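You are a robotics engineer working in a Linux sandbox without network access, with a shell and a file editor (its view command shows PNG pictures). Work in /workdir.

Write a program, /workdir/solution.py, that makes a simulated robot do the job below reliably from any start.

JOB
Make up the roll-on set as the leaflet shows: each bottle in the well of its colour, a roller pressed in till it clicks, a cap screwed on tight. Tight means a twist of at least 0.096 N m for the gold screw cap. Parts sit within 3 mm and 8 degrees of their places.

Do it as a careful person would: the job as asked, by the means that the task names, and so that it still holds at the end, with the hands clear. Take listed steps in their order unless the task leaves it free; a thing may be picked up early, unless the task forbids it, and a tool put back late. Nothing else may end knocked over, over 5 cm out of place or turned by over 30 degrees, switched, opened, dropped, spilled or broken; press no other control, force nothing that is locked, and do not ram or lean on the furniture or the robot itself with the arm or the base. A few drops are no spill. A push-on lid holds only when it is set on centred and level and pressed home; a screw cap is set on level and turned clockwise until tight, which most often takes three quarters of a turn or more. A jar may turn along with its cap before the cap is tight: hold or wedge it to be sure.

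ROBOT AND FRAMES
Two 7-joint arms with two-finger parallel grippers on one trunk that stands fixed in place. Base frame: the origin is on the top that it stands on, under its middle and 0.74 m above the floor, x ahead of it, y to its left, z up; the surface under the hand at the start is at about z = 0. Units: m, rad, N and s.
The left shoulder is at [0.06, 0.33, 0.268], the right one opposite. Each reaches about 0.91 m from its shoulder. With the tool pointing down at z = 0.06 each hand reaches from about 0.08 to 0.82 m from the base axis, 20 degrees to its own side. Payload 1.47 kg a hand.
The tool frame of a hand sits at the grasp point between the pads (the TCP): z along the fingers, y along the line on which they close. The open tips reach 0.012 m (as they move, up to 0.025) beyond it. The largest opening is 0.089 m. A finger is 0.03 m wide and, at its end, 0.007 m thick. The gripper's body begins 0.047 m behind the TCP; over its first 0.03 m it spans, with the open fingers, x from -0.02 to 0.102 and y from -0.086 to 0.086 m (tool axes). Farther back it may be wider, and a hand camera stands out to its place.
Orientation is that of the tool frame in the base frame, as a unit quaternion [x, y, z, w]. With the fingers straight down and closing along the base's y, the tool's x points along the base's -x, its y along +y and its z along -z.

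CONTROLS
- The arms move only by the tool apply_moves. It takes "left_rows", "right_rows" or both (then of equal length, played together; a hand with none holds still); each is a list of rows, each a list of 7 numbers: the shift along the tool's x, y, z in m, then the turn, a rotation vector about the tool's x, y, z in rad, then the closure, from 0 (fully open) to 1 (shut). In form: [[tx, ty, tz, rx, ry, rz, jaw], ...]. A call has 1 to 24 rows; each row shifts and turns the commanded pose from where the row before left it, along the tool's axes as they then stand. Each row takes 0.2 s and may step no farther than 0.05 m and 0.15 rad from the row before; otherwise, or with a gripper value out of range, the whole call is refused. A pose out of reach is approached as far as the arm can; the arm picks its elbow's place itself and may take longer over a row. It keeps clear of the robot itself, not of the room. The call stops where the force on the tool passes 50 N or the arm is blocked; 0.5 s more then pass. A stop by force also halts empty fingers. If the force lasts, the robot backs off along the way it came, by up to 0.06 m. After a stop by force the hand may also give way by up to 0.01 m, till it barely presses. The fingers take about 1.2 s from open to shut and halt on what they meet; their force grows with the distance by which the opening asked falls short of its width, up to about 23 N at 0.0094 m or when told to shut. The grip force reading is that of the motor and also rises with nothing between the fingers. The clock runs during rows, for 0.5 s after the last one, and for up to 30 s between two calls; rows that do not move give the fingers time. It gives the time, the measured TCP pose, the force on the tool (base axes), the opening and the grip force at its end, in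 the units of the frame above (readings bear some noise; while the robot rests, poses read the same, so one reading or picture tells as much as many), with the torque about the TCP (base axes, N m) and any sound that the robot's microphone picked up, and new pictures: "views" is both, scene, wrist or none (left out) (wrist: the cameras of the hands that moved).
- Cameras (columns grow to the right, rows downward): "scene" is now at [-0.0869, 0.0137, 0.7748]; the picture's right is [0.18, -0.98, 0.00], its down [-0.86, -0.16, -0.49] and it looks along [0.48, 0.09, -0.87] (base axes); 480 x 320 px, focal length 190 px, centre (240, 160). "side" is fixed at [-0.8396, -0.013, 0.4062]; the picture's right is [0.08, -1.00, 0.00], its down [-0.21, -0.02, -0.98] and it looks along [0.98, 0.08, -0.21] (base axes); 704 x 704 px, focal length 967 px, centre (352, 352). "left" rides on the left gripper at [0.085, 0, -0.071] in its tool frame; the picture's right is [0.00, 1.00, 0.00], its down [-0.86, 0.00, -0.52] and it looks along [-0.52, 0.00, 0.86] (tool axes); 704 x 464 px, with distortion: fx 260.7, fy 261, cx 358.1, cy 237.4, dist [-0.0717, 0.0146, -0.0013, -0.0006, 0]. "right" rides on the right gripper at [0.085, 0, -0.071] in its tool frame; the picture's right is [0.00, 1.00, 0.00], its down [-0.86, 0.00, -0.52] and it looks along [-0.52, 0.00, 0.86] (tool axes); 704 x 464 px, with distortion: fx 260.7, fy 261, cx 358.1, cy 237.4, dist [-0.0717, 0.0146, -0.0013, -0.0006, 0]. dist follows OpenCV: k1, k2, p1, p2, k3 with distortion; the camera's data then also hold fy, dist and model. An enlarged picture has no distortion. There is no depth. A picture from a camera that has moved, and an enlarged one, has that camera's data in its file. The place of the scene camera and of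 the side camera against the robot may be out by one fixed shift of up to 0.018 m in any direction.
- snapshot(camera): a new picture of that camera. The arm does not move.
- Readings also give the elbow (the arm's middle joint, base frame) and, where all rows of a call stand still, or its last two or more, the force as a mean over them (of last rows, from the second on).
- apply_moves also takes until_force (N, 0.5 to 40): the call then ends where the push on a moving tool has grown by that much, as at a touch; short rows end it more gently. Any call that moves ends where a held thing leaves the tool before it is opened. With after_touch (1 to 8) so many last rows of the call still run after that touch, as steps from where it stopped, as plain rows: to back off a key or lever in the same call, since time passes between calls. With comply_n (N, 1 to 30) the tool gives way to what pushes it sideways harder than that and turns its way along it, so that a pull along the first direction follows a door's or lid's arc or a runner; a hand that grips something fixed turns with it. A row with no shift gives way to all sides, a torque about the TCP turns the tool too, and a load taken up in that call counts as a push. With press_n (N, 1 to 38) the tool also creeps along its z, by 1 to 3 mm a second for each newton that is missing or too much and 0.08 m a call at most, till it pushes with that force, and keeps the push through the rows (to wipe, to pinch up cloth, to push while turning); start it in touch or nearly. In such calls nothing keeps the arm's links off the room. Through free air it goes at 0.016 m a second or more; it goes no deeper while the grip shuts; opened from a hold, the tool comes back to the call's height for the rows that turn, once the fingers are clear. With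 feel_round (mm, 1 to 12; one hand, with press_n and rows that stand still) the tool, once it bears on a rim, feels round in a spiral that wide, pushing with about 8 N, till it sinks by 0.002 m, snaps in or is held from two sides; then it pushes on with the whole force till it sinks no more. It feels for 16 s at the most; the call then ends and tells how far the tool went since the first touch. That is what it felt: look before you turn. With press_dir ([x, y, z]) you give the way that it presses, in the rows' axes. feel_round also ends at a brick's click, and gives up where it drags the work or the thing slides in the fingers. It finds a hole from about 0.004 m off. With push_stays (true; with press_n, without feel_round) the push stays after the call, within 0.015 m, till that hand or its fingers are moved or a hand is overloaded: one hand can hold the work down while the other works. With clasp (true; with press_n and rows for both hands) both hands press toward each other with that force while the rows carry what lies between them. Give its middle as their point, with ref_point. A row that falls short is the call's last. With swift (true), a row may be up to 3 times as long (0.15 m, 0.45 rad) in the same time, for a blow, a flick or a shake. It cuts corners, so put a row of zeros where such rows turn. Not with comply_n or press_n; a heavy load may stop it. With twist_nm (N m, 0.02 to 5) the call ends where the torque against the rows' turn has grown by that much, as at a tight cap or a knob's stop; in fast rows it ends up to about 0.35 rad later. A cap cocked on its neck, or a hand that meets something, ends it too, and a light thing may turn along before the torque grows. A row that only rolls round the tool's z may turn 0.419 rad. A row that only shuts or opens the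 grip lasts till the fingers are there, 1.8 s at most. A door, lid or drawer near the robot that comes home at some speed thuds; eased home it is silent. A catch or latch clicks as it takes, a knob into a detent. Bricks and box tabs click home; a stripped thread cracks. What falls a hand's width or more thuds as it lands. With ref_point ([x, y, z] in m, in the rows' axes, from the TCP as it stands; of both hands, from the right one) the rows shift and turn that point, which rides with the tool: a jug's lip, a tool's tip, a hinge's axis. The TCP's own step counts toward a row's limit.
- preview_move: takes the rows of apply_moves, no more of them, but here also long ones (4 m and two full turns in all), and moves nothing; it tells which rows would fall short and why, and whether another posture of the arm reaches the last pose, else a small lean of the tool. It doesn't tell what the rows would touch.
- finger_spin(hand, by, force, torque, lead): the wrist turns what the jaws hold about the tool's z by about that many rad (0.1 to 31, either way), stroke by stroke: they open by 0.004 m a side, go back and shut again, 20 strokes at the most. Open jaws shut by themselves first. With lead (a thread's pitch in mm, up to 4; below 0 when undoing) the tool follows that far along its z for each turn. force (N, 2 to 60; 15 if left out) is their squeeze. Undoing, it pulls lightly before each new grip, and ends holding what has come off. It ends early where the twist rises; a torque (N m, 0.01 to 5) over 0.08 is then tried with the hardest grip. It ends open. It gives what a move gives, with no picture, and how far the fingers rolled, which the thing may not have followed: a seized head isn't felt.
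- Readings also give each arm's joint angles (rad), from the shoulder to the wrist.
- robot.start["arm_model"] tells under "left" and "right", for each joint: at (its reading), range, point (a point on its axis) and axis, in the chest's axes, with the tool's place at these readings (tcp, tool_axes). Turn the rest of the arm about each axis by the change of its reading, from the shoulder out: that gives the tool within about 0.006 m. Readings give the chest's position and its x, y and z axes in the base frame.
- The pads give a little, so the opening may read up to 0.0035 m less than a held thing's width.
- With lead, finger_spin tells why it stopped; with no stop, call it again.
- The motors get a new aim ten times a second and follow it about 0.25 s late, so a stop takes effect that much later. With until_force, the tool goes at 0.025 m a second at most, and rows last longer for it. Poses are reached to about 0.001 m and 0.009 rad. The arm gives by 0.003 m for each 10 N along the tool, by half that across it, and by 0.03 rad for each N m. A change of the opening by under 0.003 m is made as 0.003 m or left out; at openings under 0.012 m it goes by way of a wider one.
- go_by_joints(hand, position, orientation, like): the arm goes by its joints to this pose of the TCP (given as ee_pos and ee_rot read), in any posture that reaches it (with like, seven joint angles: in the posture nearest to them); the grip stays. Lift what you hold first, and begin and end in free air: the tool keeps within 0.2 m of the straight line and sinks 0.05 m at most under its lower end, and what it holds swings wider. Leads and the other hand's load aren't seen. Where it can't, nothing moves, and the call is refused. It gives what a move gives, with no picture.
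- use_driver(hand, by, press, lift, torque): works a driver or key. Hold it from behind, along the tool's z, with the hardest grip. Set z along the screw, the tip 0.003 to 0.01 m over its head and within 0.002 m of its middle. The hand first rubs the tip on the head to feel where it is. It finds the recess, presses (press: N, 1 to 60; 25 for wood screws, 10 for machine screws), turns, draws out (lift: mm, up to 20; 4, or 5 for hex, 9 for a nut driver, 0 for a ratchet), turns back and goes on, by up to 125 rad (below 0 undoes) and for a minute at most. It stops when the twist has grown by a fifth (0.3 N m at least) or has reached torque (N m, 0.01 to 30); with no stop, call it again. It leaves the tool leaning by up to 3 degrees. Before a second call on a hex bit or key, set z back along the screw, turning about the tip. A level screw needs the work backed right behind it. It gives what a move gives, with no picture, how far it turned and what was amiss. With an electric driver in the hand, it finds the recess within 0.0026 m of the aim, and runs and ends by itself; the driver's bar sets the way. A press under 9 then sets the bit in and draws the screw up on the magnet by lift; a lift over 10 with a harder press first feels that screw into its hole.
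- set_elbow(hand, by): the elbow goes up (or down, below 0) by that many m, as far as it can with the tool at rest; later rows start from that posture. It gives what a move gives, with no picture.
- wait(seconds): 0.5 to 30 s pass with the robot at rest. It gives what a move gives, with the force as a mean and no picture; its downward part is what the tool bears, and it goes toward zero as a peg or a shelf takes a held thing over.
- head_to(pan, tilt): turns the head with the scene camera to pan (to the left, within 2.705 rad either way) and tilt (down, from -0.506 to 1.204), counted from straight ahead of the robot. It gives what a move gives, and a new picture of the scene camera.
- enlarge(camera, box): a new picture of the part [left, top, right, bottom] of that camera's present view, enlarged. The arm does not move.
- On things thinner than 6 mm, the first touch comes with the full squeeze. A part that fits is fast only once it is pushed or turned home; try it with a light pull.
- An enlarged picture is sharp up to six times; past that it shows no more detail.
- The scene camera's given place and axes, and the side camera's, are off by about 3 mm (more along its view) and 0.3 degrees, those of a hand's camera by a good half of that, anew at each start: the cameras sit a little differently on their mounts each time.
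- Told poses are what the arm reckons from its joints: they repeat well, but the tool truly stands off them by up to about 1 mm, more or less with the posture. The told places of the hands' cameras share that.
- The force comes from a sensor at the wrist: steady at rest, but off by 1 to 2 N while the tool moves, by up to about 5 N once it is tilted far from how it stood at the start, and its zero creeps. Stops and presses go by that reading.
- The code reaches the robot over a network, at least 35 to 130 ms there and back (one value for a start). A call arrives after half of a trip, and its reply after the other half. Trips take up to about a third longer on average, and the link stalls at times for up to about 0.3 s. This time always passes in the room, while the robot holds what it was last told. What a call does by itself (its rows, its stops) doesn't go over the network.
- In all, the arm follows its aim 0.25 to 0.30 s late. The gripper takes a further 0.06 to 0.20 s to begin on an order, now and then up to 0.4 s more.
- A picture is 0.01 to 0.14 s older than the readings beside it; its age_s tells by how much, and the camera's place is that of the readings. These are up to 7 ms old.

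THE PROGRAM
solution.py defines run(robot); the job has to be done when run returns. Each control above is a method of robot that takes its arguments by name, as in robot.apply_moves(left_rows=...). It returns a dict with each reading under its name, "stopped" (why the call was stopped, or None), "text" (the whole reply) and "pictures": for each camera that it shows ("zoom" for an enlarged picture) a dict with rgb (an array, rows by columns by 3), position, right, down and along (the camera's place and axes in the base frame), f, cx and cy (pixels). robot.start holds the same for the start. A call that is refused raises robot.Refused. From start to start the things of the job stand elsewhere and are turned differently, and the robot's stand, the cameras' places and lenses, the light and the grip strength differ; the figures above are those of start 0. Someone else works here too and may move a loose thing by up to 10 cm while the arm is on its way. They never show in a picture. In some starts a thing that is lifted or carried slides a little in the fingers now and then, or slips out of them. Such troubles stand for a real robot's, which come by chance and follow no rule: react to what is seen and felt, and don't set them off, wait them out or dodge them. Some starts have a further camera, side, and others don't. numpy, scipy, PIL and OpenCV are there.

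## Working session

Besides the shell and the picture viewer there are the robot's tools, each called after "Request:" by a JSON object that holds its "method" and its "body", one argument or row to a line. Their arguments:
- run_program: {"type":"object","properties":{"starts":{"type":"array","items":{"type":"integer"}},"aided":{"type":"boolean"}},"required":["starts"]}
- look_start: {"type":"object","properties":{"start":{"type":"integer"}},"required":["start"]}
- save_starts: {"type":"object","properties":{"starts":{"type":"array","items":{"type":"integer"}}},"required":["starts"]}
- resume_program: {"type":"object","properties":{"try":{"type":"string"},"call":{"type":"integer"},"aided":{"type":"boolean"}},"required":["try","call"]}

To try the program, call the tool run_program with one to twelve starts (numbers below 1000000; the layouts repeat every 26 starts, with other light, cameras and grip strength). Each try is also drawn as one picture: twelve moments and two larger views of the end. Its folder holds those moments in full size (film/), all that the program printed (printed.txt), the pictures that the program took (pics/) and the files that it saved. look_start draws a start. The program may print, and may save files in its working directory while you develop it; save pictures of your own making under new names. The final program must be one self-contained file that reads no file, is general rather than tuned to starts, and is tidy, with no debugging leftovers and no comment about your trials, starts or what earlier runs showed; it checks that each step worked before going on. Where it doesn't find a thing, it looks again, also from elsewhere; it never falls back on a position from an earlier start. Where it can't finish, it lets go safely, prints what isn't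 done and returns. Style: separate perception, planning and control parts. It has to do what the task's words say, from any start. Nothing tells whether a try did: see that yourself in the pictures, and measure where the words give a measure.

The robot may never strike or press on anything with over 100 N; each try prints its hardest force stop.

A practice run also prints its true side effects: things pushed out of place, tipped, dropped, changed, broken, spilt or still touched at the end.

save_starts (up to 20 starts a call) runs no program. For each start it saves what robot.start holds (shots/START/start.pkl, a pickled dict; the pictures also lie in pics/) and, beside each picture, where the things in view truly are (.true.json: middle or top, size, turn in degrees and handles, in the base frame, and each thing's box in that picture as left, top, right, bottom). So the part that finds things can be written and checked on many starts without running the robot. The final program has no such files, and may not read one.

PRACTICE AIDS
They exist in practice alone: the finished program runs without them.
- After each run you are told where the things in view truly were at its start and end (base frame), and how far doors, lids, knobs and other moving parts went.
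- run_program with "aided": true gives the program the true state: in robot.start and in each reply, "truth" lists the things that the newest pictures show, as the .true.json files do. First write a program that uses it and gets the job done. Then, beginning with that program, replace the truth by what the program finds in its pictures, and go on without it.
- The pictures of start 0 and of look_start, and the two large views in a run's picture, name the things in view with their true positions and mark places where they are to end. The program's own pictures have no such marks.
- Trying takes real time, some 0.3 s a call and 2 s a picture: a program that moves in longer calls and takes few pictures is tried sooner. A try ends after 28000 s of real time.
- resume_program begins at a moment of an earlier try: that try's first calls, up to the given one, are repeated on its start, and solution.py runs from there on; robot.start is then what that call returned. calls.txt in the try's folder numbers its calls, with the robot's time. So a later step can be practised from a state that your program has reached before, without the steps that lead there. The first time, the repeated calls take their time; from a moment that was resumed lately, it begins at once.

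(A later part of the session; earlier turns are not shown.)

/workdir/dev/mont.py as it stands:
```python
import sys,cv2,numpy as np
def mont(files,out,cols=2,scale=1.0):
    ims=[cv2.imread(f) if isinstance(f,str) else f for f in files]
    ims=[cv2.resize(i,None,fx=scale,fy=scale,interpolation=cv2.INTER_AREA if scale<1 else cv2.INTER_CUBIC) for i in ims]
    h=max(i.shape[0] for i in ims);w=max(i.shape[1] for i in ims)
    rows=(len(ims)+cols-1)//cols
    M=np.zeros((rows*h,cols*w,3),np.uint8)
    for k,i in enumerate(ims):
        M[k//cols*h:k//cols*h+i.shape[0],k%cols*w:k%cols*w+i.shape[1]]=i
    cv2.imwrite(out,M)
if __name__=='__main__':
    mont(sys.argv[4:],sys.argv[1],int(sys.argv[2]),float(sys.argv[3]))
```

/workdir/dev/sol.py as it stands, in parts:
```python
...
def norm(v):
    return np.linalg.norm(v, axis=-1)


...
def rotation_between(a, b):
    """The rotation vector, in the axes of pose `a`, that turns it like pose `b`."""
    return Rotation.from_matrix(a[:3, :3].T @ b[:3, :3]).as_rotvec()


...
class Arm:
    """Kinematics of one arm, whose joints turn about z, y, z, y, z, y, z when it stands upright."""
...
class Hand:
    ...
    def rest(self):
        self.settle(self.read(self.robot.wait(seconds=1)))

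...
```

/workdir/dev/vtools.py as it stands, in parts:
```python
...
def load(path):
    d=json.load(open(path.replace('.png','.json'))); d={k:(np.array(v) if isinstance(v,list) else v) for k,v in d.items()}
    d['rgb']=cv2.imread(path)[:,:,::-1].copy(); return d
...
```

```bash
cd /workdir/dev; export OMP_NUM_THREADS=1 OPENBLAS_NUM_THREADS=1; cat > t45.py <<'E'
from data import *
import re,ast
for d in sorted(glob.glob('/workdir/runs/0*')):
    if not glob.glob(d+'/ckpt_*.pkl') or not glob.glob(d+'/trace.txt'): continue
    prev={}
    for l in open(d+'/trace.txt'):
        w=l.split(); n=int(w[0]); s=w[3]; r=l.split('->')[1]; g=re.findall(r'\[[^\]]*\]',r); q=np.array(ast.literal_eval(g[1])); rest=r.split(']',3)[3].split(None,1)
        if w[2]=='go_by_joints' and s in prev and len(rest)>1:
            b=np.array(ast.literal_eval(re.findall(r"'like': (\[[^\]]*\])",l)[0])); a=prev[s]; i=np.abs(b-a).argmax(); sh=(q-a)[i]/(b-a)[i]
            print(d[-11:],n,s,'share %.2f'%sh,'dq',(b-a).round(2),'off',(q-a-sh*(b-a)).round(2),rest[1][:40].strip())
        prev[s]=q
E
python t45.py
```

```text
/034_start1 701 right share 0.85 dq [ 0.97 -0.1  -0.41  0.58 -0.53 -0.26  0.91] off [ 0.    0.05  0.04  0.06  0.01 -0.08  0.03] stopped (right hand): the arm was blocke
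/034_start1 734 right share 0.85 dq [ 0.97 -0.1  -0.41  0.58 -0.53 -0.26  0.91] off [ 0.    0.05  0.05  0.06  0.01 -0.08  0.03] stopped (right hand): the arm was blocke
/034_start1 768 right share 0.90 dq [ 0.97 -0.1  -0.41  0.58 -0.54 -0.26  0.92] off [ 0.    0.04  0.02  0.02  0.01 -0.03  0.01] stopped (right hand): the arm was blocke
/034_start1 800 right share 0.84 dq [ 0.96 -0.1  -0.41  0.58 -0.53 -0.26  0.91] off [ 0.    0.05  0.05  0.06  0.02 -0.08  0.04] stopped (right hand): the arm was blocke
/034_start1 1164 right share 1.02 dq [ 0.54 -0.91 -0.84  0.84 -0.68  0.03 -3.26] off [-0.09  0.07  0.08 -0.    0.07 -0.05  0.  ] stopped (right hand): the arm was blocke
/034_start4 1139 left share 0.21 dq [-1.34  0.49  0.25 -0.19 -0.1   0.    2.2 ] off [-0.31 -0.22 -0.06  0.09 -0.07 -0.04  0.  ] stopped (left hand): the held thing left
/034_start4 1558 right share 0.16 dq [ 0.39  0.74 -0.38  0.06 -0.11 -0.68 -0.56] off [ 0.1   0.   -0.15  0.05 -0.05 -0.04 -0.01] stopped (right hand): the arm was blocke
/034_start4 1559 right share 0.02 dq [-0.08  0.1   0.05 -0.1  -0.75  0.44 -1.32] off [ 0.03  0.04  0.   -0.03 -0.01 -0.02  0.  ] stopped (right hand): the arm was blocke
/034_start4 1560 right share -0.01 dq [-0.08  0.09  0.05 -0.1  -0.75  0.44 -1.32] off [-0.02  0.02  0.05  0.01  0.02  0.03  0.  ] stopped (right hand): the arm was blocke
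/034_start4 1565 right share 0.12 dq [ 0.01  0.17  0.09 -0.15 -0.71  0.41 -0.86] off [ 0.08  0.03 -0.04 -0.08 -0.04 -0.09  0.  ] stopped (right hand): the arm was blocke
/034_start4 1568 right share -0.01 dq [-0.01  0.16  0.1  -0.12 -0.67  0.42 -0.83] off [-0.02  0.03  0.05  0.01  0.01  0.02  0.  ] stopped (right hand): the arm was blocke
/034_start4 1572 right share 0.02 dq [-0.09  0.06  0.03 -0.08 -0.72  0.44 -1.3 ] off [ 0.04  0.04  0.   -0.05 -0.01 -0.04  0.  ] stopped (right hand): the arm was blocke
/034_start4 1574 right share 0.32 dq [ 0.04  0.    0.07  0.04 -0.6   0.28 -0.07] off [-0.01 -0.   -0.    0.    0.   -0.1   0.17] stopped (right hand): the arm was blocke
038_start36 496 left share 1.01 dq [-0.3   0.27 -0.64  0.11  0.15 -0.04 -1.1 ] off [-0.01 -0.    0.01  0.    0.01 -0.    0.  ] stopped (left hand): the held thing left
038_start39 334 left share 0.94 dq [-0.63  0.62  0.46 -0.26  0.95  0.18  2.58] off [ 0.11  0.03  0.07 -0.09 -0.27  0.05  0.  ] stopped (left hand): the held thing left
038_start39 443 left share 0.42 dq [ 0.03 -0.38 -0.1   0.58  0.65  0.39  2.15] off [ 0.1   0.05  0.03 -0.08 -0.44 -0.09  0.  ] stopped (left hand): the held thing left
038_start41 691 right share 1.01 dq [ 0.09  1.16  0.23 -0.52  0.54 -0.32  1.06] off [-0.03  0.    0.04  0.   -0.01  0.   -0.05] stopped (right hand): the held thing lef
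039_start48 450 left share 0.13 dq [ 0.04 -1.   -0.27  1.22  0.71  0.32  2.53] off [ 0.07 -0.02 -0.04  0.05 -0.12 -0.12  0.  ] stopped (left hand): the held thing left
047_start78 409 right share 0.57 dq [ 0.1   0.27 -0.17 -0.08  0.06 -0.81  1.06] off [-0.16 -0.04  0.13 -0.02 -0.09  0.2   0.  ] stopped (right hand): the held thing lef
```

```bash
cd /workdir/dev; export OMP_NUM_THREADS=1 OPENBLAS_NUM_THREADS=1; cat > t45.py <<'E'
from data import *
import re,ast
cases=[]
for d in sorted(glob.glob('/workdir/runs/0*')):
    if not glob.glob(d+'/ckpt_*.pkl') or not glob.glob(d+'/trace.txt'): continue
    prev={}
    for l in open(d+'/trace.txt'):
        w=l.split(); n=int(w[0]); s=w[3]; r=l.split('->')[1]; g=re.findall(r'\[[^\]]*\]',r); q=np.array(ast.literal_eval(g[1])); rest=r.split(']',3)[3].split(None,1)
        if w[2]=='go_by_joints' and s in prev and len(rest)>1 and 'held' in rest[1]:
            st=pickle.load(open(glob.glob(d+'/ckpt_*.pkl')[0],'rb')); A=Arm(st['start']['arm_model'][s],np.array(st['start']['chest position']))
            b=np.array(ast.literal_eval(re.findall(r"'like': (\[[^\]]*\])",l)[0])); a=prev[s]; i=np.abs(b-a).argmax(); sh=(q-a)[i]/(b-a)[i]
            Ta,Tb,T,Tl=map(A.tool,(a,b,q,a+sh*(b-a))); D=Tb[:3,3]-Ta[:3,3]; u=(T[:3,3]-Ta[:3,3])@D/(D@D)
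            print(d[-11:],n,s,'share %.2f'%sh,'\n a',a,'\n q',q,'\n b',b)
            print('  line share %.2f'%u,'off line',((T[:3,3]-Ta[:3,3]-u*D)*1e3).round(),'off joint path',((T[:3,3]-Tl[:3,3])*1e3).round(),'len %.2f'%norm(D))
            print('  z axes a',Ta[:3,2].round(2),'q',T[:3,2].round(2),'lin',Tl[:3,2].round(2),'b',Tb[:3,2].round(2))
            print('  up in tool a',Ta[2,:3].round(2),'q',T[2,:3].round(2),'lin',Tl[2,:3].round(2),'b',Tb[2,:3].round(2))
            print('  rot a->q',rotation_between(Ta,T).round(2),'a->b',rotation_between(Ta,Tb).round(2),'a->lin',rotation_between(Ta,Tl).round(2))
        prev[s]=q
E
python t45.py
```

```text
/034_start4 1139 left share 0.21 
 a [ 1.799 -1.278 -0.909  3.023 -0.887  1.354 -2.847] 
 q [ 1.215 -1.396 -0.915  3.07  -0.974  1.312 -2.393] 
 b [ 0.463 -0.784 -0.655  2.831 -0.99   1.355 -0.645]
  line share 0.25 off line [ 57. -19.  -3.] off joint path [19. 19.  3.] len 0.35
  z axes a [ 0.  0. -1.] q [ 0.11 -0.09 -0.99] lin [ 0.08  0.09 -0.99] b [-0.14  0.49 -0.86]
  up in tool a [ 0.  0. -1.] q [-0.14 -0.04 -0.99] lin [-0.01  0.11 -0.99] b [-0.5  -0.12 -0.86]
  rot a->q [-0.03 -0.15 -0.99] a->b [0.75 0.04 2.71] a->lin [-0.11  0.03 -0.73]
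038_start36 496 left share 1.01 
 a [ 0.332 -0.508  0.464  2.585  0.143  1.166  1.557] 
 q [ 0.019 -0.236 -0.173  2.695  0.304  1.124  0.454] 
 b [ 0.027 -0.235 -0.176  2.692  0.296  1.127  0.462]
  line share 1.00 off line [ 0. -0. -0.] off joint path [ 1. -1.  0.] len 0.19
  z axes a [-0.05  0.16 -0.99] q [-0.35 -0.36 -0.87] lin [-0.35 -0.36 -0.86] b [-0.35 -0.35 -0.87]
  up in tool a [ 0.1  -0.14 -0.99] q [-0.5   0.01 -0.87] lin [-0.5   0.   -0.86] b [-0.5  -0.   -0.87]
  rot a->q [-0.12 -0.61  0.14] a->b [-0.11 -0.61  0.14] a->lin [-0.11 -0.61  0.14]
038_start39 334 left share 0.94 
 a [ 0.639 -0.817 -0.56   2.985 -0.295  1.028 -2.033] 
 q [ 0.155 -0.206 -0.059  2.653  0.33   1.25   0.393] 
 b [ 0.013 -0.201 -0.099  2.729  0.651  1.207  0.542]
  line share 0.57 off line [-5. -3.  1.] off joint path [-11.  12.   1.] len 0.06
  z axes a [-0.14 -0.11 -0.98] q [-0.52 -0.27 -0.81] lin [-0.36 -0.57 -0.73] b [-0.35 -0.61 -0.71]
  up in tool a [ 0.18  0.   -0.98] q [-0.58 -0.   -0.81] lin [-0.67  0.11 -0.73] b [-0.71 -0.   -0.71]
  rot a->q [-0.64 -0.12 -2.89] a->b [ 0.83 -0.24  2.68] a->lin [ 0.81 -0.29  2.88]
038_start39 443 left share 0.42 
 a [-0.021  0.176 -0.003  2.149 -0.002  0.819 -1.606] 
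 q [ 0.096  0.068 -0.017  2.316 -0.173  0.888 -0.709] 
 b [ 0.013 -0.201 -0.099  2.729  0.651  1.207  0.542]
  line share 0.26 off line [ -5.  12. -11.] off joint path [46. 18.  5.] len 0.29
  z axes a [-0.  0. -1.] q [-0.11  0.14 -0.98] lin [-0.21 -0.23 -0.95] b [-0.35 -0.61 -0.71]
  up in tool a [-0.  0. -1.] q [-0.18 -0.   -0.98] lin [-0.08  0.3  -0.95] b [-0.71 -0.   -0.71]
  rot a->q [-0.06 -0.17 -0.68] a->b [-1.02 -0.26 -2.45] a->lin [-0.32  0.1  -1.09]
038_start41 691 right share 1.01 
 a [ 0.66  -0.278  0.337  2.641 -0.459 -1.059  1.641] 
 q [ 0.717  0.899  0.606  2.117  0.07  -1.384  2.665] 
 b [ 0.748  0.884  0.566  2.119  0.077 -1.382  2.698]
  line share 1.00 off line [1. 0. 1.] off joint path [-0.  0.  7.] len 0.32
  z axes a [0.16 0.97 0.15] q [0.5  0.87 0.  ] lin [ 0.51  0.86 -0.01] b [ 0.5   0.87 -0.  ]
  up in tool a [ 0.32 -0.93  0.15] q [-1. -0.  0.] lin [-1.    0.02 -0.01] b [-1. -0. -0.]
  rot a->q [0.1  0.44 1.85] a->b [0.1  0.44 1.85] a->lin [0.1  0.45 1.87]
039_start48 450 left share 0.13 
 a [-0.044  0.654  0.162  1.47  -0.115  1.03  -1.878] 
 q [ 0.028  0.508  0.091  1.681 -0.141  0.949 -1.55 ] 
 b [-0.    -0.343 -0.107  2.689  0.596  1.354  0.653]
  line share 0.09 off line [-1.  6.  3.] off joint path [14. -2. -4.] len 0.41
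  z axes a [-0.  0. -1.] q [ 0.02  0.07 -1.  ] lin [-0.08 -0.04 -1.  ] b [-0.35 -0.61 -0.71]
  up in tool a [ 0.  0. -1.] q [-0.07 -0.01 -1.  ] lin [ 0.04  0.08 -1.  ] b [-0.71 -0.   -0.71]
  rot a->q [-0.   -0.07 -0.28] a->b [-1.18 -0.04 -2.84] a->lin [-0.07  0.06 -0.39]
047_start78 409 right share 0.57 
 a [ 0.929  0.216  0.407  2.325  0.239 -0.026  1.836] 
 q [ 0.829  0.328  0.443  2.264  0.185 -0.286  2.44 ] 
 b [ 1.032  0.483  0.238  2.245  0.301 -0.835  2.898]
  line share 0.54 off line [-2. 14. -3.] off joint path [-10.  -2.  -3.] len 0.13
  z axes a [ 0.08  0.6  -0.8 ] q [ 0.2   0.73 -0.65] lin [ 0.3   0.77 -0.56] b [ 0.47  0.81 -0.34]
  up in tool a [-0.36 -0.48 -0.8 ] q [-0.7  -0.29 -0.65] lin [-0.76 -0.33 -0.56] b [-0.94 -0.   -0.34]
  rot a->q [ 0.2  -0.12  0.64] a->b [ 0.56 -0.39  1.13] a->lin [ 0.34 -0.15  0.68]
```

```bash
cd /workdir; ls; ls dev | head -100; wc -l dev/src/*.py; cat dev/build.sh
```

```text
dev
layouts.txt
pics
runs
shots
solution.py
start0
build.sh
data.py
durs.pkl
e1.py
e10.py
e11.py
e12.py
e13.py
e14.py
e15.py
e16.py
e2.py
e3.py
e4.py
e5.py
e6.py
e7.py
e8.py
e9.py
ev.sh
fits.pkl
full.py
g1.py
held.py
kin0.py
log.py
m1.png
m2.png
mont.py
near.pkl
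shapefit.py
sol.py
src
src_ctx5
src_ctx7a
src_ctx9a
sub.py
t1.py
t10.py
t11.py
t12.py
t13.py
t14.py
t15.py
t16.out
t16.py
t17.py
t18.py
t19.py
t2.py
t20.py
t21.py
t22.py
t23.py
t24.py
t25.py
t26.py
t27.py
t28.py
t29.py
t3.py
t30.py
t31.py
t32.py
t33.py
t34.py
t35.py
t36.py
t37.py
t38.py
t4.py
t40.py
t41.py
t42.py
t43.py
t44.py
t45.py
t5.py
t6.py
t7.py
t8.py
t9.py
topview.py
tr.sh
vtools.py
worlds.pkl
worlds_old.pkl
xlib.py
   146 dev/src/10_geometry.py
   111 dev/src/20_models.py
   229 dev/src/30_view.py
    68 dev/src/32_find.py
   190 dev/src/34_parts.py
    41 dev/src/36_scene.py
   273 dev/src/40_arm.py
   359 dev/src/50_plan.py
   237 dev/src/60_control.py
   267 dev/src/70_job.py
   173 dev/src/75_fit.py
  2094 total
#!/bin/bash
# usage: build.sh [extra dev files appended]
cd /workdir; cat dev/src/*.py > dev/sol.py; cat dev/sol.py "$@" > solution.py
```

```bash
cd /workdir; cat dev/src/00*.py dev/src/10_geometry.py dev/src/20_models.py 2>/dev/null
```

```text
"""Make up the roll-on set: bottles into their wells, rollers pressed in, caps screwed tight.

The file has five parts:
  GEOMETRY    poses, convex solids and the shapes of the things
  PERCEPTION  finding things in pictures by colour and outline
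  PLANNING    arm kinematics, clearances, paths, grasps and hand-to-hand passes
  CONTROL     the robot's calls
  JOB         the leaflet's steps, each with its checks and its ways to recover

Lengths are in metres; poses are 4 x 4 matrices in the base frame.
"""
import contextlib
import functools
import itertools
from dataclasses import dataclass, field, replace

import cv2
import numpy as np
from scipy.spatial import ConvexHull
from scipy.spatial.transform import Rotation

# ======================================================================================
# GEOMETRY
# ======================================================================================

MM = 1e-3
DEG = np.pi / 180
X, Y, Z = np.eye(3)


def norm(v):
    return np.linalg.norm(v, axis=-1)


def unit(v):
    v = np.asarray(v, float)
    return v / np.maximum(norm(v), 1e-12)[..., None]


def pose(position=(0, 0, 0), rotation=np.eye(3)):
    matrix = np.eye(4)
    matrix[:3, :3], matrix[:3, 3] = rotation, position
    return matrix


def turn(axis, angle):
    return Rotation.from_rotvec(np.multiply(axis, angle)).as_matrix()


def frame(z, toward_x):
    """The rotation with this z axis whose x axis points as near to `toward_x` as it can."""
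    z = unit(z)
    x = unit(toward_x - z * np.dot(toward_x, z))
    return np.column_stack([x, np.cross(z, x), z])


def heading(angle):
    return np.array([np.cos(angle), np.sin(angle), 0.0])


def inverse(matrix):
    return pose(-matrix[:3, :3].T @ matrix[:3, 3], matrix[:3, :3].T)


def to_world(matrix, points):
    return np.asarray(points) @ matrix[:3, :3].T + matrix[:3, 3]


def to_local(matrix, points):
    return (np.asarray(points) - matrix[:3, 3]) @ matrix[:3, :3]


def shifted(matrix, offset):
    return pose(matrix[:3, 3] + offset, matrix[:3, :3])


def angle_between(a, b):
    return np.arccos(np.clip(np.dot(unit(a), unit(b)), -1, 1))


def rotation_between(a, b):
    """The rotation vector, in the axes of pose `a`, that turns it like pose `b`."""
    return Rotation.from_matrix(a[:3, :3].T @ b[:3, :3]).as_rotvec()


def between(a, b, share):
    position = a[:3, 3] + share * (b[:3, 3] - a[:3, 3])
    return pose(position, a[:3, :3] @ turn(rotation_between(a, b), share))


class Solid:
    """A rigid shape: a union of convex pieces, each given by its corner points."""

    def __init__(self, *pieces):
        hulls = [ConvexHull(piece) for piece in pieces]
        self.pieces = [hull.points[hull.vertices] for hull in hulls]
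        self.planes = [np.unique(hull.equations.round(6), axis=0) for hull in hulls]
        self.corners = np.vstack(self.pieces)
        self.low, self.high = self.corners.min(0), self.corners.max(0)

    def distance(self, points):
        """Signed distance of points from the solid; far out, that from its bounding box."""
        beyond = np.maximum(self.low - points, points - self.high)
        distance = norm(np.maximum(beyond, 0)) + np.minimum(beyond.max(-1), 0)
        near = distance < 0.4 * (self.high - self.low).max()
        if near.any() and (len(self.planes) > 1 or len(self.planes[0]) > 6):
            by_piece = [(points[near] @ p[:, :3].T + p[:, 3]).max(-1) for p in self.planes]
            distance[near] = np.maximum(distance[near], np.min(by_piece, axis=0))
        return distance


@dataclass(eq=False)
class Body:
    """A solid at a pose."""
    name: str
    solid: Solid
    pose: np.ndarray

    @property
    def centre(self):
        return self.pose[:3, 3]

    @property
    def axis(self):
        return self.pose[:3, 2]

    def distance(self, points):
        return self.solid.distance(to_local(self.pose, points))


def block(x, y, z):
    """Corners of a box that spans these ranges, given in mm."""
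    return np.array(list(itertools.product(x, y, z)), float) * MM


def lathe(*profile, sides=32):
    """Corners of a body turned about z from (radius, height) pairs, given in mm."""
    angles = np.arange(sides) * 2 * np.pi / sides
    return np.array([(r * np.cos(a), r * np.sin(a), z) for r, z in profile for a in angles]) * MM


def square(*profile):
    """Corners of a square body from (half width, height) pairs, given in mm."""
    return np.vstack([block((-h, h), (-h, h), (z,)) for h, z in profile])


# --- The parts. Each has its origin at its middle and its z axis toward its top. ---

BOTTLE = Solid(square((14.1, -33), (14.1, 18.2), (11.8, 21.3)), lathe((9.2, 21), (9.2, 32.5), (8.7, 33)))
ROLLER_SHELL = Solid(lathe((4.6, -12), (5.65, -10.3), (5.65, -3)), lathe((9, -3), (9, -1.4)),
                     lathe((7.1, -1.4), (7.1, 7), (6, 8.1)))
ROLLER = Solid(*ROLLER_SHELL.pieces, lathe(*[(5 * np.cos(a), 7 + 5 * np.sin(a)) for a in np.linspace(0.2, 1.5, 5)]))
FLANGE_UNDERSIDE = -3 * MM
CAP = Solid(lathe((12.5, -16), (13, -15.5), (13, 15.2), (12.2, 16)))


@dataclass(frozen=True, eq=False)
class Kind:
    """A kind of part.

    `shell` is the portion that shows its colour, and `rests` are the tilts at which it can lie or stand.
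    The hand that fits it holds it from the top down to the height `upper`; a hand that passes it on
    holds it from the bottom up to `lower`. `widths` are those of its upper, lower and widest portion.
    """
    name: str
    solid: Solid
    shell: Solid
    rests: tuple
    round: bool
    upper: float
    lower: float
    widths: tuple

    @property
    def length(self):
        return 2 * self.solid.high[2]


BOTTLES = Kind("bottle", BOTTLE, BOTTLE, (0, 90 * DEG), False, 2 * MM, -3 * MM, (0.028, 0.028, 0.028))
ROLLERS = Kind("roller", ROLLER, ROLLER_SHELL, (0, 100.5 * DEG, 180 * DEG), True, -1 * MM, -4.3 * MM, (0.014, 0.011, 0.018))
CAPS = Kind("cap", CAP, CAP, (0, 90 * DEG, 180 * DEG), True, -1 * MM, -4.5 * MM, (0.026, 0.026, 0.026))
OIL_COLOURS = ("red", "green", "blue", "purple")
KIND_OF_COLOUR = {**dict.fromkeys(OIL_COLOURS, BOTTLES), "pale": ROLLERS, "gold": CAPS}


class Part(Body):
    """A part of the set. Its colour tells its kind; `flat` says that it rests on a level surface."""

    def __init__(self, colour, at, flat=False):
        self.colour, self.kind, self.flat = colour, KIND_OF_COLOUR[colour], flat
        super().__init__(f"{colour} {self.kind.name}", self.kind.solid, at)


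# --- The board, in its own frame: origin on the table, x along the wells, y to the front. ---

BOARD_TOP = 0.009
RACK_TOP = 0.021
STAND_TOP = 0.039
WELL_PITCH = 0.064
WELL_FLOOR = 0.019
ROLLER_HOME = 0.036
CAP_LOOSE = 0.044
CAP_HOME = 0.038
THREAD_PITCH = 0.003
WELL_OFFSETS = WELL_PITCH * np.array([-1.5, -0.5, 0.5, 1.5])
WELL_FRAME = Solid(square((22.75, -0.05), (22.75, 0.05)))
FURNITURE = {
    "table": Solid(block((-600, 605), (-400, 445), (-100, 0))),
    "board": Solid(block((-360, 360), (-75, 75), (-20, 9))),
    "stand": Solid(block((-135, 135), (-38, 38), (0, 39))),
    "near rack": Solid(block((-270, -170), (23, 57), (0, 21))),
    "far rack": Solid(block((170, 270), (23, 57), (0, 21))),
    "back wall": Solid(block((-2000, 2000), (-600, -345), (-100, 2000))),
    "shelf": Solid(block((-1000, 600), (-400, -110), (730, 1200))),
    "shelf brackets": Solid(block((-1000, 600), (-400, -290), (650, 1200))),
    "headroom": Solid(block((-2000, 2000), (-2000, 2000), (760, 1200))),
    "chair": Solid(block((-1100, -620), (-400, -280), (-700, 230))),
    "end wall": Solid(block((602, 800), (-2000, 2000), (-100, 2000))),
}

# --- The leaflet on its easel: origin at the middle of its foot, y to the front. ---

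LEAFLET_FOOT = Solid(np.vstack([block((-210, 210), (0,), (0, 2)), block((-210, 210), (-57,), (100,))]))
LEAFLET = Solid(np.vstack([block((-210, 210), (4, -193), (0, 2)), block((-210, 210), (-148, -152), (265,))]))
UNSEEN = Solid(block((150, 1500), (-1500, 1500), (-100, 268)))

# --- The robot's own fixed parts; the mast turns with the head. ---

MAST = Solid(lathe((50, 0), (50, 47), (43, 90), sides=12), block((-100, 70), (-31, 31), (88, 118)),
             np.vstack([block((-19, 19), (-19, 19), (110,)), block((-145, -100), (-22, 22), (760,))]))
ARM_FOOT = Solid(lathe((65, 0), (65, 10), sides=12), lathe((50, 0), (50, 160), (62, 230), (62, 330), sides=12))
ARM_GUARD = Solid(lathe((69, 0), (69, 160), sides=24) + 0.016 * X)  # the robot keeps its hands out of this

# --- The gripper, in the tool frame. ---

FULL_OPENING = 0.0888
FINGER_HALF_WIDTH = 0.015
CAMERA_MOUNT = pose((0.085, 0, -0.071), frame([-0.5177, 0, 0.8556], Y))


def tip_reach(opening):
    """How far the fingertips stand beyond the TCP: the fingers swing on links."""
    return np.sqrt(0.0535 ** 2 - ((opening - 0.0179) / 2) ** 2) - 0.028


def finger_plate(inner, outer, half_width, end):
    """Corners of a finger's plate with its rounded end, in mm from the pad's face and from the tip."""
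    arc = [(half_width - 3.4 * (1 - np.cos(a)), end - 3.4 * (1 - np.sin(a))) for a in np.linspace(0, np.pi / 2, 5)]
    return np.array([(side * x, y, z) for x, z in arc + [(half_width, -36)] for side in (-1, 1) for y in (inner, outer)]) * MM


def fingers(opening):
    """The two fingers at this opening: pad, plate and backing bar of each."""
    one = [finger_plate(0.3, 2.5, 14.55, -1.6), finger_plate(2.5, 7.55, 15, 0), block((-7, 7), (7.55, 14.5), (-45, -9.2))]
    return Solid(*[(piece + (0, opening / 2, tip_reach(opening))) * (1, side, 1) for side in (-1, 1) for piece in one])
```

```bash
cd /workdir; cat dev/src/40_arm.py
```

```text
# ======================================================================================
# PLANNING
# ======================================================================================

def about(axis, angles):
    """Rotations about y (axis 1) or z (axis 2), one for each angle."""
    angles = np.asarray(angles, float)
    i, j = (axis + 1) % 3, (axis + 2) % 3
    matrices = np.zeros(angles.shape + (3, 3))
    matrices[..., axis, axis] = 1
    matrices[..., i, i] = matrices[..., j, j] = np.cos(angles)
    matrices[..., j, i] = np.sin(angles)
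    matrices[..., i, j] = -np.sin(angles)
    return matrices


def wrapped(angles):
    return (angles + np.pi) % (2 * np.pi) - np.pi


class Arm:
    """Kinematics of one arm, whose joints turn about z, y, z, y, z, y, z when it stands upright."""

    LIMIT_MARGIN = np.array([0.2, 0.2, 0.2, 0.07, 0.2, 0.15, 0.12])
    LINK_RADII = np.array([0.095, 0.06, 0.065, 0.082, 0.06, 0.052, 0.052, 0.058, 0.048, 0.042])

    def __init__(self, model, chest):
        points, axes = np.array(model["point"]) + chest, unit(model["axis"])
        upright, tool = np.eye(4), pose(np.array(model["tcp"]) + chest, np.array(model["tool_axes"]).T)
        joints, self.signs = [], np.ones(7)
        for i, reading in enumerate(model["at"]):
            point, axis = to_world(upright, points[i]), upright[:3, :3] @ axes[i]
            joints.append(point)
            self.signs[i] = np.sign(axis[2 - i % 2])
            back = turn(axis, -reading)
            upright = pose(point - back @ point, back) @ upright
        tool = upright @ tool
        self.shoulder = joints[1]
        self.upper, self.fore, self.last = joints[3] - joints[1], joints[5] - joints[3], tool[:3, 3] - joints[5]
        self.tool_axes = np.round(tool[:3, :3])
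        self.low = np.array(model["range"])[:, 0] + self.LIMIT_MARGIN
        self.high = np.array(model["range"])[:, 1] - self.LIMIT_MARGIN
        self.foot = Body("arm foot", ARM_FOOT, pose(self.shoulder * (1, 1, 0)))
        self.guard = Body("arm guard", ARM_GUARD, self.foot.pose)

    def forward(self, postures):
        """Tool poses, and the centres of the spheres that cover the links, for joint angles."""
        q = np.atleast_2d(postures) * self.signs
        upper = about(2, q[:, 0]) @ about(1, q[:, 1]) @ about(2, q[:, 2])
        fore = upper @ about(1, q[:, 3])
        last = fore @ about(2, q[:, 4]) @ about(1, q[:, 5])
        elbow = self.shoulder + upper @ self.upper
        wrist = elbow + fore @ self.fore
        tools = np.tile(np.eye(4), (len(q), 1, 1))
        tools[:, :3, :3] = last @ about(2, q[:, 6]) @ self.tool_axes
        tools[:, :3, 3] = wrist + last @ self.last
        links = [self.shoulder + upper @ (self.upper * share) for share in ((0, 0, 0), (0, 0, 0.38), (0.4, 0, 0.68))]
        links += [elbow] + [wrist - fore @ (self.fore * (0, 0, share)) for share in (0.72, 0.48, 0.24, 0)]
        links += [wrist + last @ (self.last * share) for share in ((0.9, 0, 0.03), (1, 0, 0.26))]
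        return tools, np.stack(links, axis=1)

    def tool(self, posture):
        return self.forward(posture)[0][0]

    def postures(self, tool, step=0.04):
        """All postures that reach a tool pose, sampled along the last joint's range."""
        q7 = np.arange(-np.pi, np.pi, step)
        last = tool[:3, :3] @ self.tool_axes.T @ about(2, -q7)
        span = tool[:3, 3] - last @ self.last - self.shoulder
        lengths = norm(self.upper), norm(self.fore)
        bend = (norm(span) ** 2 - lengths[0] ** 2 - lengths[1] ** 2) / (2 * lengths[0] * lengths[1])
        straight = np.arctan2(self.upper[0], self.upper[2]) - np.arctan2(self.fore[0], self.fore[2])
        q4 = straight + np.arccos(np.clip(bend, -1, 1))
        in_fore = about(1, -q4) @ self.upper + self.fore
        in_last = np.einsum("nji,nj->ni", last, span)
        lean = in_fore[:, 2] / np.hypot(in_last[:, 0], in_last[:, 2])
        solvable = (np.abs(bend) < 0.97) & (np.abs(lean) < 1)
        found = []
        for wrist_side in (-1, 1):
            q6 = wrapped(wrist_side * np.arccos(np.clip(lean, -1, 1)) - np.arctan2(in_last[:, 0], in_last[:, 2]))
            turned = np.einsum("nij,nj->ni", about(1, q6), in_last)
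            q5 = np.arctan2(in_fore[:, 1], in_fore[:, 0]) - np.arctan2(turned[:, 1], turned[:, 0])
            upper = last @ about(1, -q6) @ about(2, -q5) @ about(1, -q4)
            for side in (-1, 1):
                q1 = np.arctan2(side * upper[:, 1, 2], side * upper[:, 0, 2])
                q2 = side * np.arccos(np.clip(upper[:, 2, 2], -1, 1))
                q3 = np.arctan2(side * upper[:, 2, 1], -side * upper[:, 2, 0])
                found.append(np.column_stack([q1, q2, q3, q4, wrapped(q5), q6, q7])[solvable])
        found = np.vstack(found) * self.signs
        return found[((found > self.low) & (found < self.high)).all(1)]

    def follow(self, posture, tool):
        """The posture that the arm slides into when its tool moves a short way to this pose."""
        posture = np.array(posture, float)
        for _ in range(6):
            tools = self.forward(np.vstack([posture, posture + 1e-4 * np.eye(7)]))[0]
            turns = Rotation.from_matrix(tool[:3, :3] @ tools[:, :3, :3].transpose(0, 2, 1)).as_rotvec()
            misses = np.hstack([tool[:3, 3] - tools[:, :3, 3], 0.3 * turns])
            slope = (misses[0] - misses[1:]).T / 1e-4
            posture += slope.T @ np.linalg.solve(slope @ slope.T + 1e-4 * np.eye(6), misses[0])
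        in_range = (posture > self.low - 0.7 * self.LIMIT_MARGIN) & (posture < self.high + 0.7 * self.LIMIT_MARGIN)
        return posture if in_range.all() and norm(misses[0]) < MM else None


ARM_BERTH = 0.03
SELF_BERTH = 0.018
ELBOW_LIMIT = -0.105


def awkwardness(postures):
    """How far postures are from the plain one with the elbow up and the wrist unturned."""
    q = np.abs(postures)
    return 0.8 * q[..., 2] ** 2 + 0.12 * q[..., 4] ** 2 + 0.3 * np.maximum(q[..., 1] - 0.9, 0) ** 2


def travel(start, postures):
    """A measure of the time and the sweep that it takes to go from one posture to others."""
    change = np.abs(postures - start)
    return 0.4 * change.max(-1) + 0.12 * change[..., :6].sum(-1)


def hand_spheres(opening, fine=False):
    """Spheres (x, y, z, radius) that cover the gripper; `fine` gives the fingers as surface points."""
    half, tip = opening / 2 / MM, tip_reach(opening) / MM
    spheres = [(0, y, z, r) for y in (-28, 0, 28) for z, r in ((-68, 25), (-95, 30))]
    spheres += [(x, y, -58, 13) for x in (-10, 10) for y in (-38, 38)]
    spheres += [(0, -12, -132, 38), (0, 12, -132, 38), (-38, 0, -86, 22), (-38, 0, -105, 22),
                (89, 0, -79, 22), (62, 0, -100, 13)]
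    joint, knuckle = np.array([0, half + 11, tip - 45, 15]), np.array([0, half + 43 - half ** 2 / 200, tip - 65 - 0.36 * half, 11])
    finger = [joint, (joint + knuckle) / 2, knuckle]
    if fine:
        finger += [(x, half + y, tip - z, 0) for x in np.linspace(-15, 15, 7) for y in (0, 7.5)
                   for z in ((0 if abs(x) < 15 else 2), 6, 12, 19, 27, 36)]
        finger += [(x, half + 10.5, tip - z, 4.5) for x in (-3.5, 3.5) for z in (12, 18, 25, 32)]
    else:
        finger += [(x, half + 4, tip - z, 10) for x in (-8, 8) for z in (7, 24)]
    spheres += [(x, side * y, z, r) for x, y, z, r in finger for side in (-1, 1)]
    return np.array(spheres) * MM


def cover(body):
    """Spheres (x, y, z, radius) that cover a part."""
    radius, half_length = norm(body.solid.corners[:, :2]).max(), body.solid.high[2]
    heights = np.linspace(-1, 1, 3) * (half_length - 0.6 * radius)
    return np.column_stack([to_world(body.pose, np.outer(heights, Z)), np.full(3, 1.1 * radius)])


def placed(tools, spheres):
    """Centres of the tool's spheres for each tool pose."""
    return spheres[:, :3] @ tools[:, :3, :3].transpose(0, 2, 1) + tools[:, None, :3, 3]


def gaps_to(bodies, centres, radii, horizon=0.06):
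    """For each row of spheres, its least distance from the bodies, up to the horizon."""
    gaps = np.full(len(centres), horizon)
    if not len(centres):
        return gaps
    low, high = centres.min((0, 1)), centres.max((0, 1))
    middle, extent = (low + high)[None] / 2, norm(high - low) / 2 + np.max(radii) + horizon
    for body in bodies:
        if body.distance(middle)[0] < extent:
            gaps = np.minimum(gaps, (body.distance(centres) - radii).min(-1))
    return gaps


def gaps_between(centres, radii, others, other_radii):
    """For each row of spheres, its least distance from the other spheres."""
    squared = (centres ** 2).sum(-1)[..., None] + (others ** 2).sum(-1)[..., None, :]
    distances = np.sqrt(np.maximum(squared - 2 * centres @ np.swapaxes(others, -1, -2), 0))
    return (distances - radii[:, None] - other_radii).min((1, 2))


class Space:
    """The room that one arm has, with the things about it and the other arm at rest."""

    def __init__(self, arm, spheres, bodies, robot_bodies, other):
        self.arm, self.spheres, self.bodies, self.robot_bodies, self.other = arm, spheres, bodies, robot_bodies, other

    def occupied(self, posture, wide=0.0):
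        """Centres and radii of the spheres that cover the arm and its hand, with a `wide` berth round the links."""
        tools, links = self.arm.forward(posture)
        return np.vstack([links[0], placed(tools, self.spheres)[0]]), np.r_[Arm.LINK_RADII + wide, self.spheres[:, 3]]

    def gaps(self, postures, with_hand=True, sliding=False):
        """The clearance of each posture; without the hand, only the hand's to the robot counts.

        The arm goes by its joints only with a wide berth to the robot's own parts; it may slide closer.
        """
        tools, links = self.arm.forward(postures)
        hand, hand_radii, link_radii = placed(tools, self.spheres), self.spheres[:, 3], Arm.LINK_RADII
        outer, outer_radii = np.hstack([links[:, 6:], hand]), np.r_[link_radii[6:], hand_radii]
        berth = 0 if sliding else SELF_BERTH
        gaps = [gaps_to(self.bodies, links[:, 2:], link_radii[2:]),
                gaps_to([self.arm.foot] if sliding else self.robot_bodies, outer, outer_radii, 0.08) - berth,
                gaps_between(hand, hand_radii, links[:, :6], link_radii[:6]) - berth,
                gaps_between(links, link_radii, *self.other),
                links[:, 3, 0] - ELBOW_LIMIT]
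        if with_hand:
            gaps += [gaps_to(self.bodies, hand, hand_radii), gaps_between(hand, hand_radii, *self.other)]
        return np.min(gaps, axis=0)

    def best_posture(self, tool, start, margin=0.012, then=()):
        """The cheapest clear posture for a tool pose from which the tool can go on straight to `then`."""
        postures = self.arm.postures(tool)
        if not len(postures):
            return None, np.inf
        costs = awkwardness(postures) + travel(start, postures)
        order = np.argsort(costs)[:160]
        postures, gaps = postures[order], self.gaps(postures[order], with_hand=False)
        costs = np.where(gaps > margin, costs[order] + 30 * np.maximum(0.04 - gaps, 0), np.inf)
        for i in np.argsort(costs)[:24:4]:
            if np.isfinite(costs[i]) and all(self.leads_to(postures[i], goal, margin) for goal in then):
                return postures[i], costs[i]
        return None, np.inf

    def leads_to(self, posture, tool, margin):
        end = self.arm.follow(posture, tool)
        return end is not None and self.gaps(end, with_hand=False, sliding=True)[0] > margin / 2

    def advance(self, a, b, margin):
        """The farthest posture on the even way from a to b that is reached clear of things, or None.

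        Both a and b count as clear; where one of them has less room than the margin, the way may too.
        """
        postures = np.linspace(a, b, int(np.abs(b - a).max() / 0.03) + 3)
        tips, gaps = self.arm.forward(postures)[0][:, :3, 3], self.gaps(postures)
        leaving, arriving = (np.minimum(gaps[end] + 0.1 * norm(tips - tips[end]), margin) for end in (0, -1))
        if (gaps >= np.minimum(leaving, arriving) - 0.002).all():
            return b
        good = np.flatnonzero(np.cumprod(gaps >= leaving - 0.002) * (gaps >= leaving))
        return postures[good[-2]] if len(good) > 4 else None

    def grow(self, tree, target, margin):
        """Add to a tree of ways the one that comes nearest to a posture, and return it."""
        way = tree[np.argmin(travel(np.array([way[-1] for way in tree]), target))]
        end = self.advance(way[-1], target, margin)
        if end is not None:
            tree.append(way + [end])
            return tree[-1]
        return None

    def path(self, start, goal, margin, seed=0):
        """Postures to pass on the way to the goal, found by growing a tree from each end; or None."""
        random, trees = np.random.default_rng(seed), ([[start]], [[goal]])
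        raised = (self.arm.follow(q, shifted(self.arm.tool(q), rise * Z)) for rise in (0.05, 0.12) for q in (start, goal))
        drawn = (np.clip(start + random.random(7) * (goal - start) + random.normal(0, 0.25 + i / 500, 7), self.arm.low, self.arm.high)
                 for i in range(500))
        for i, target in enumerate(itertools.chain([goal], raised, drawn)):
            if i and (target is None or self.gaps(target)[0] < margin):
                continue
            first = (i + 1) % 2 if i else 0
            way = self.grow(trees[first], target, margin)
            other = way and self.grow(trees[1 - first], way[-1], margin)
            if other and other[-1] is way[-1]:
                return self.smoothed((way + other[-2::-1])[::1 - 2 * first], margin)
        return None

    def smoothed(self, postures, margin):
        kept, i = [], 0
        while i < len(postures) - 1:
            j = next(j for j in range(len(postures) - 1, i, -1)
                     if j == i + 1 or self.advance(postures[i], postures[j], margin) is postures[j])
            kept += self.legs(postures[i], postures[j])
            i = j
        return kept

    def legs(self, a, b):
        """The even way from a to b, cut so that the tool keeps near the straight line in each leg."""
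        tips = self.arm.forward(np.linspace(a, b, 13))[0][:, :3, 3]
        bulge, sag = norm(tips - np.linspace(tips[0], tips[-1], 13)).max(), tips[[0, -1], 2].min() - tips[:, 2].min()
        return [b] if bulge < 0.15 and sag < 0.035 else self.legs(a, (a + b) / 2) + self.legs((a + b) / 2, b)
```

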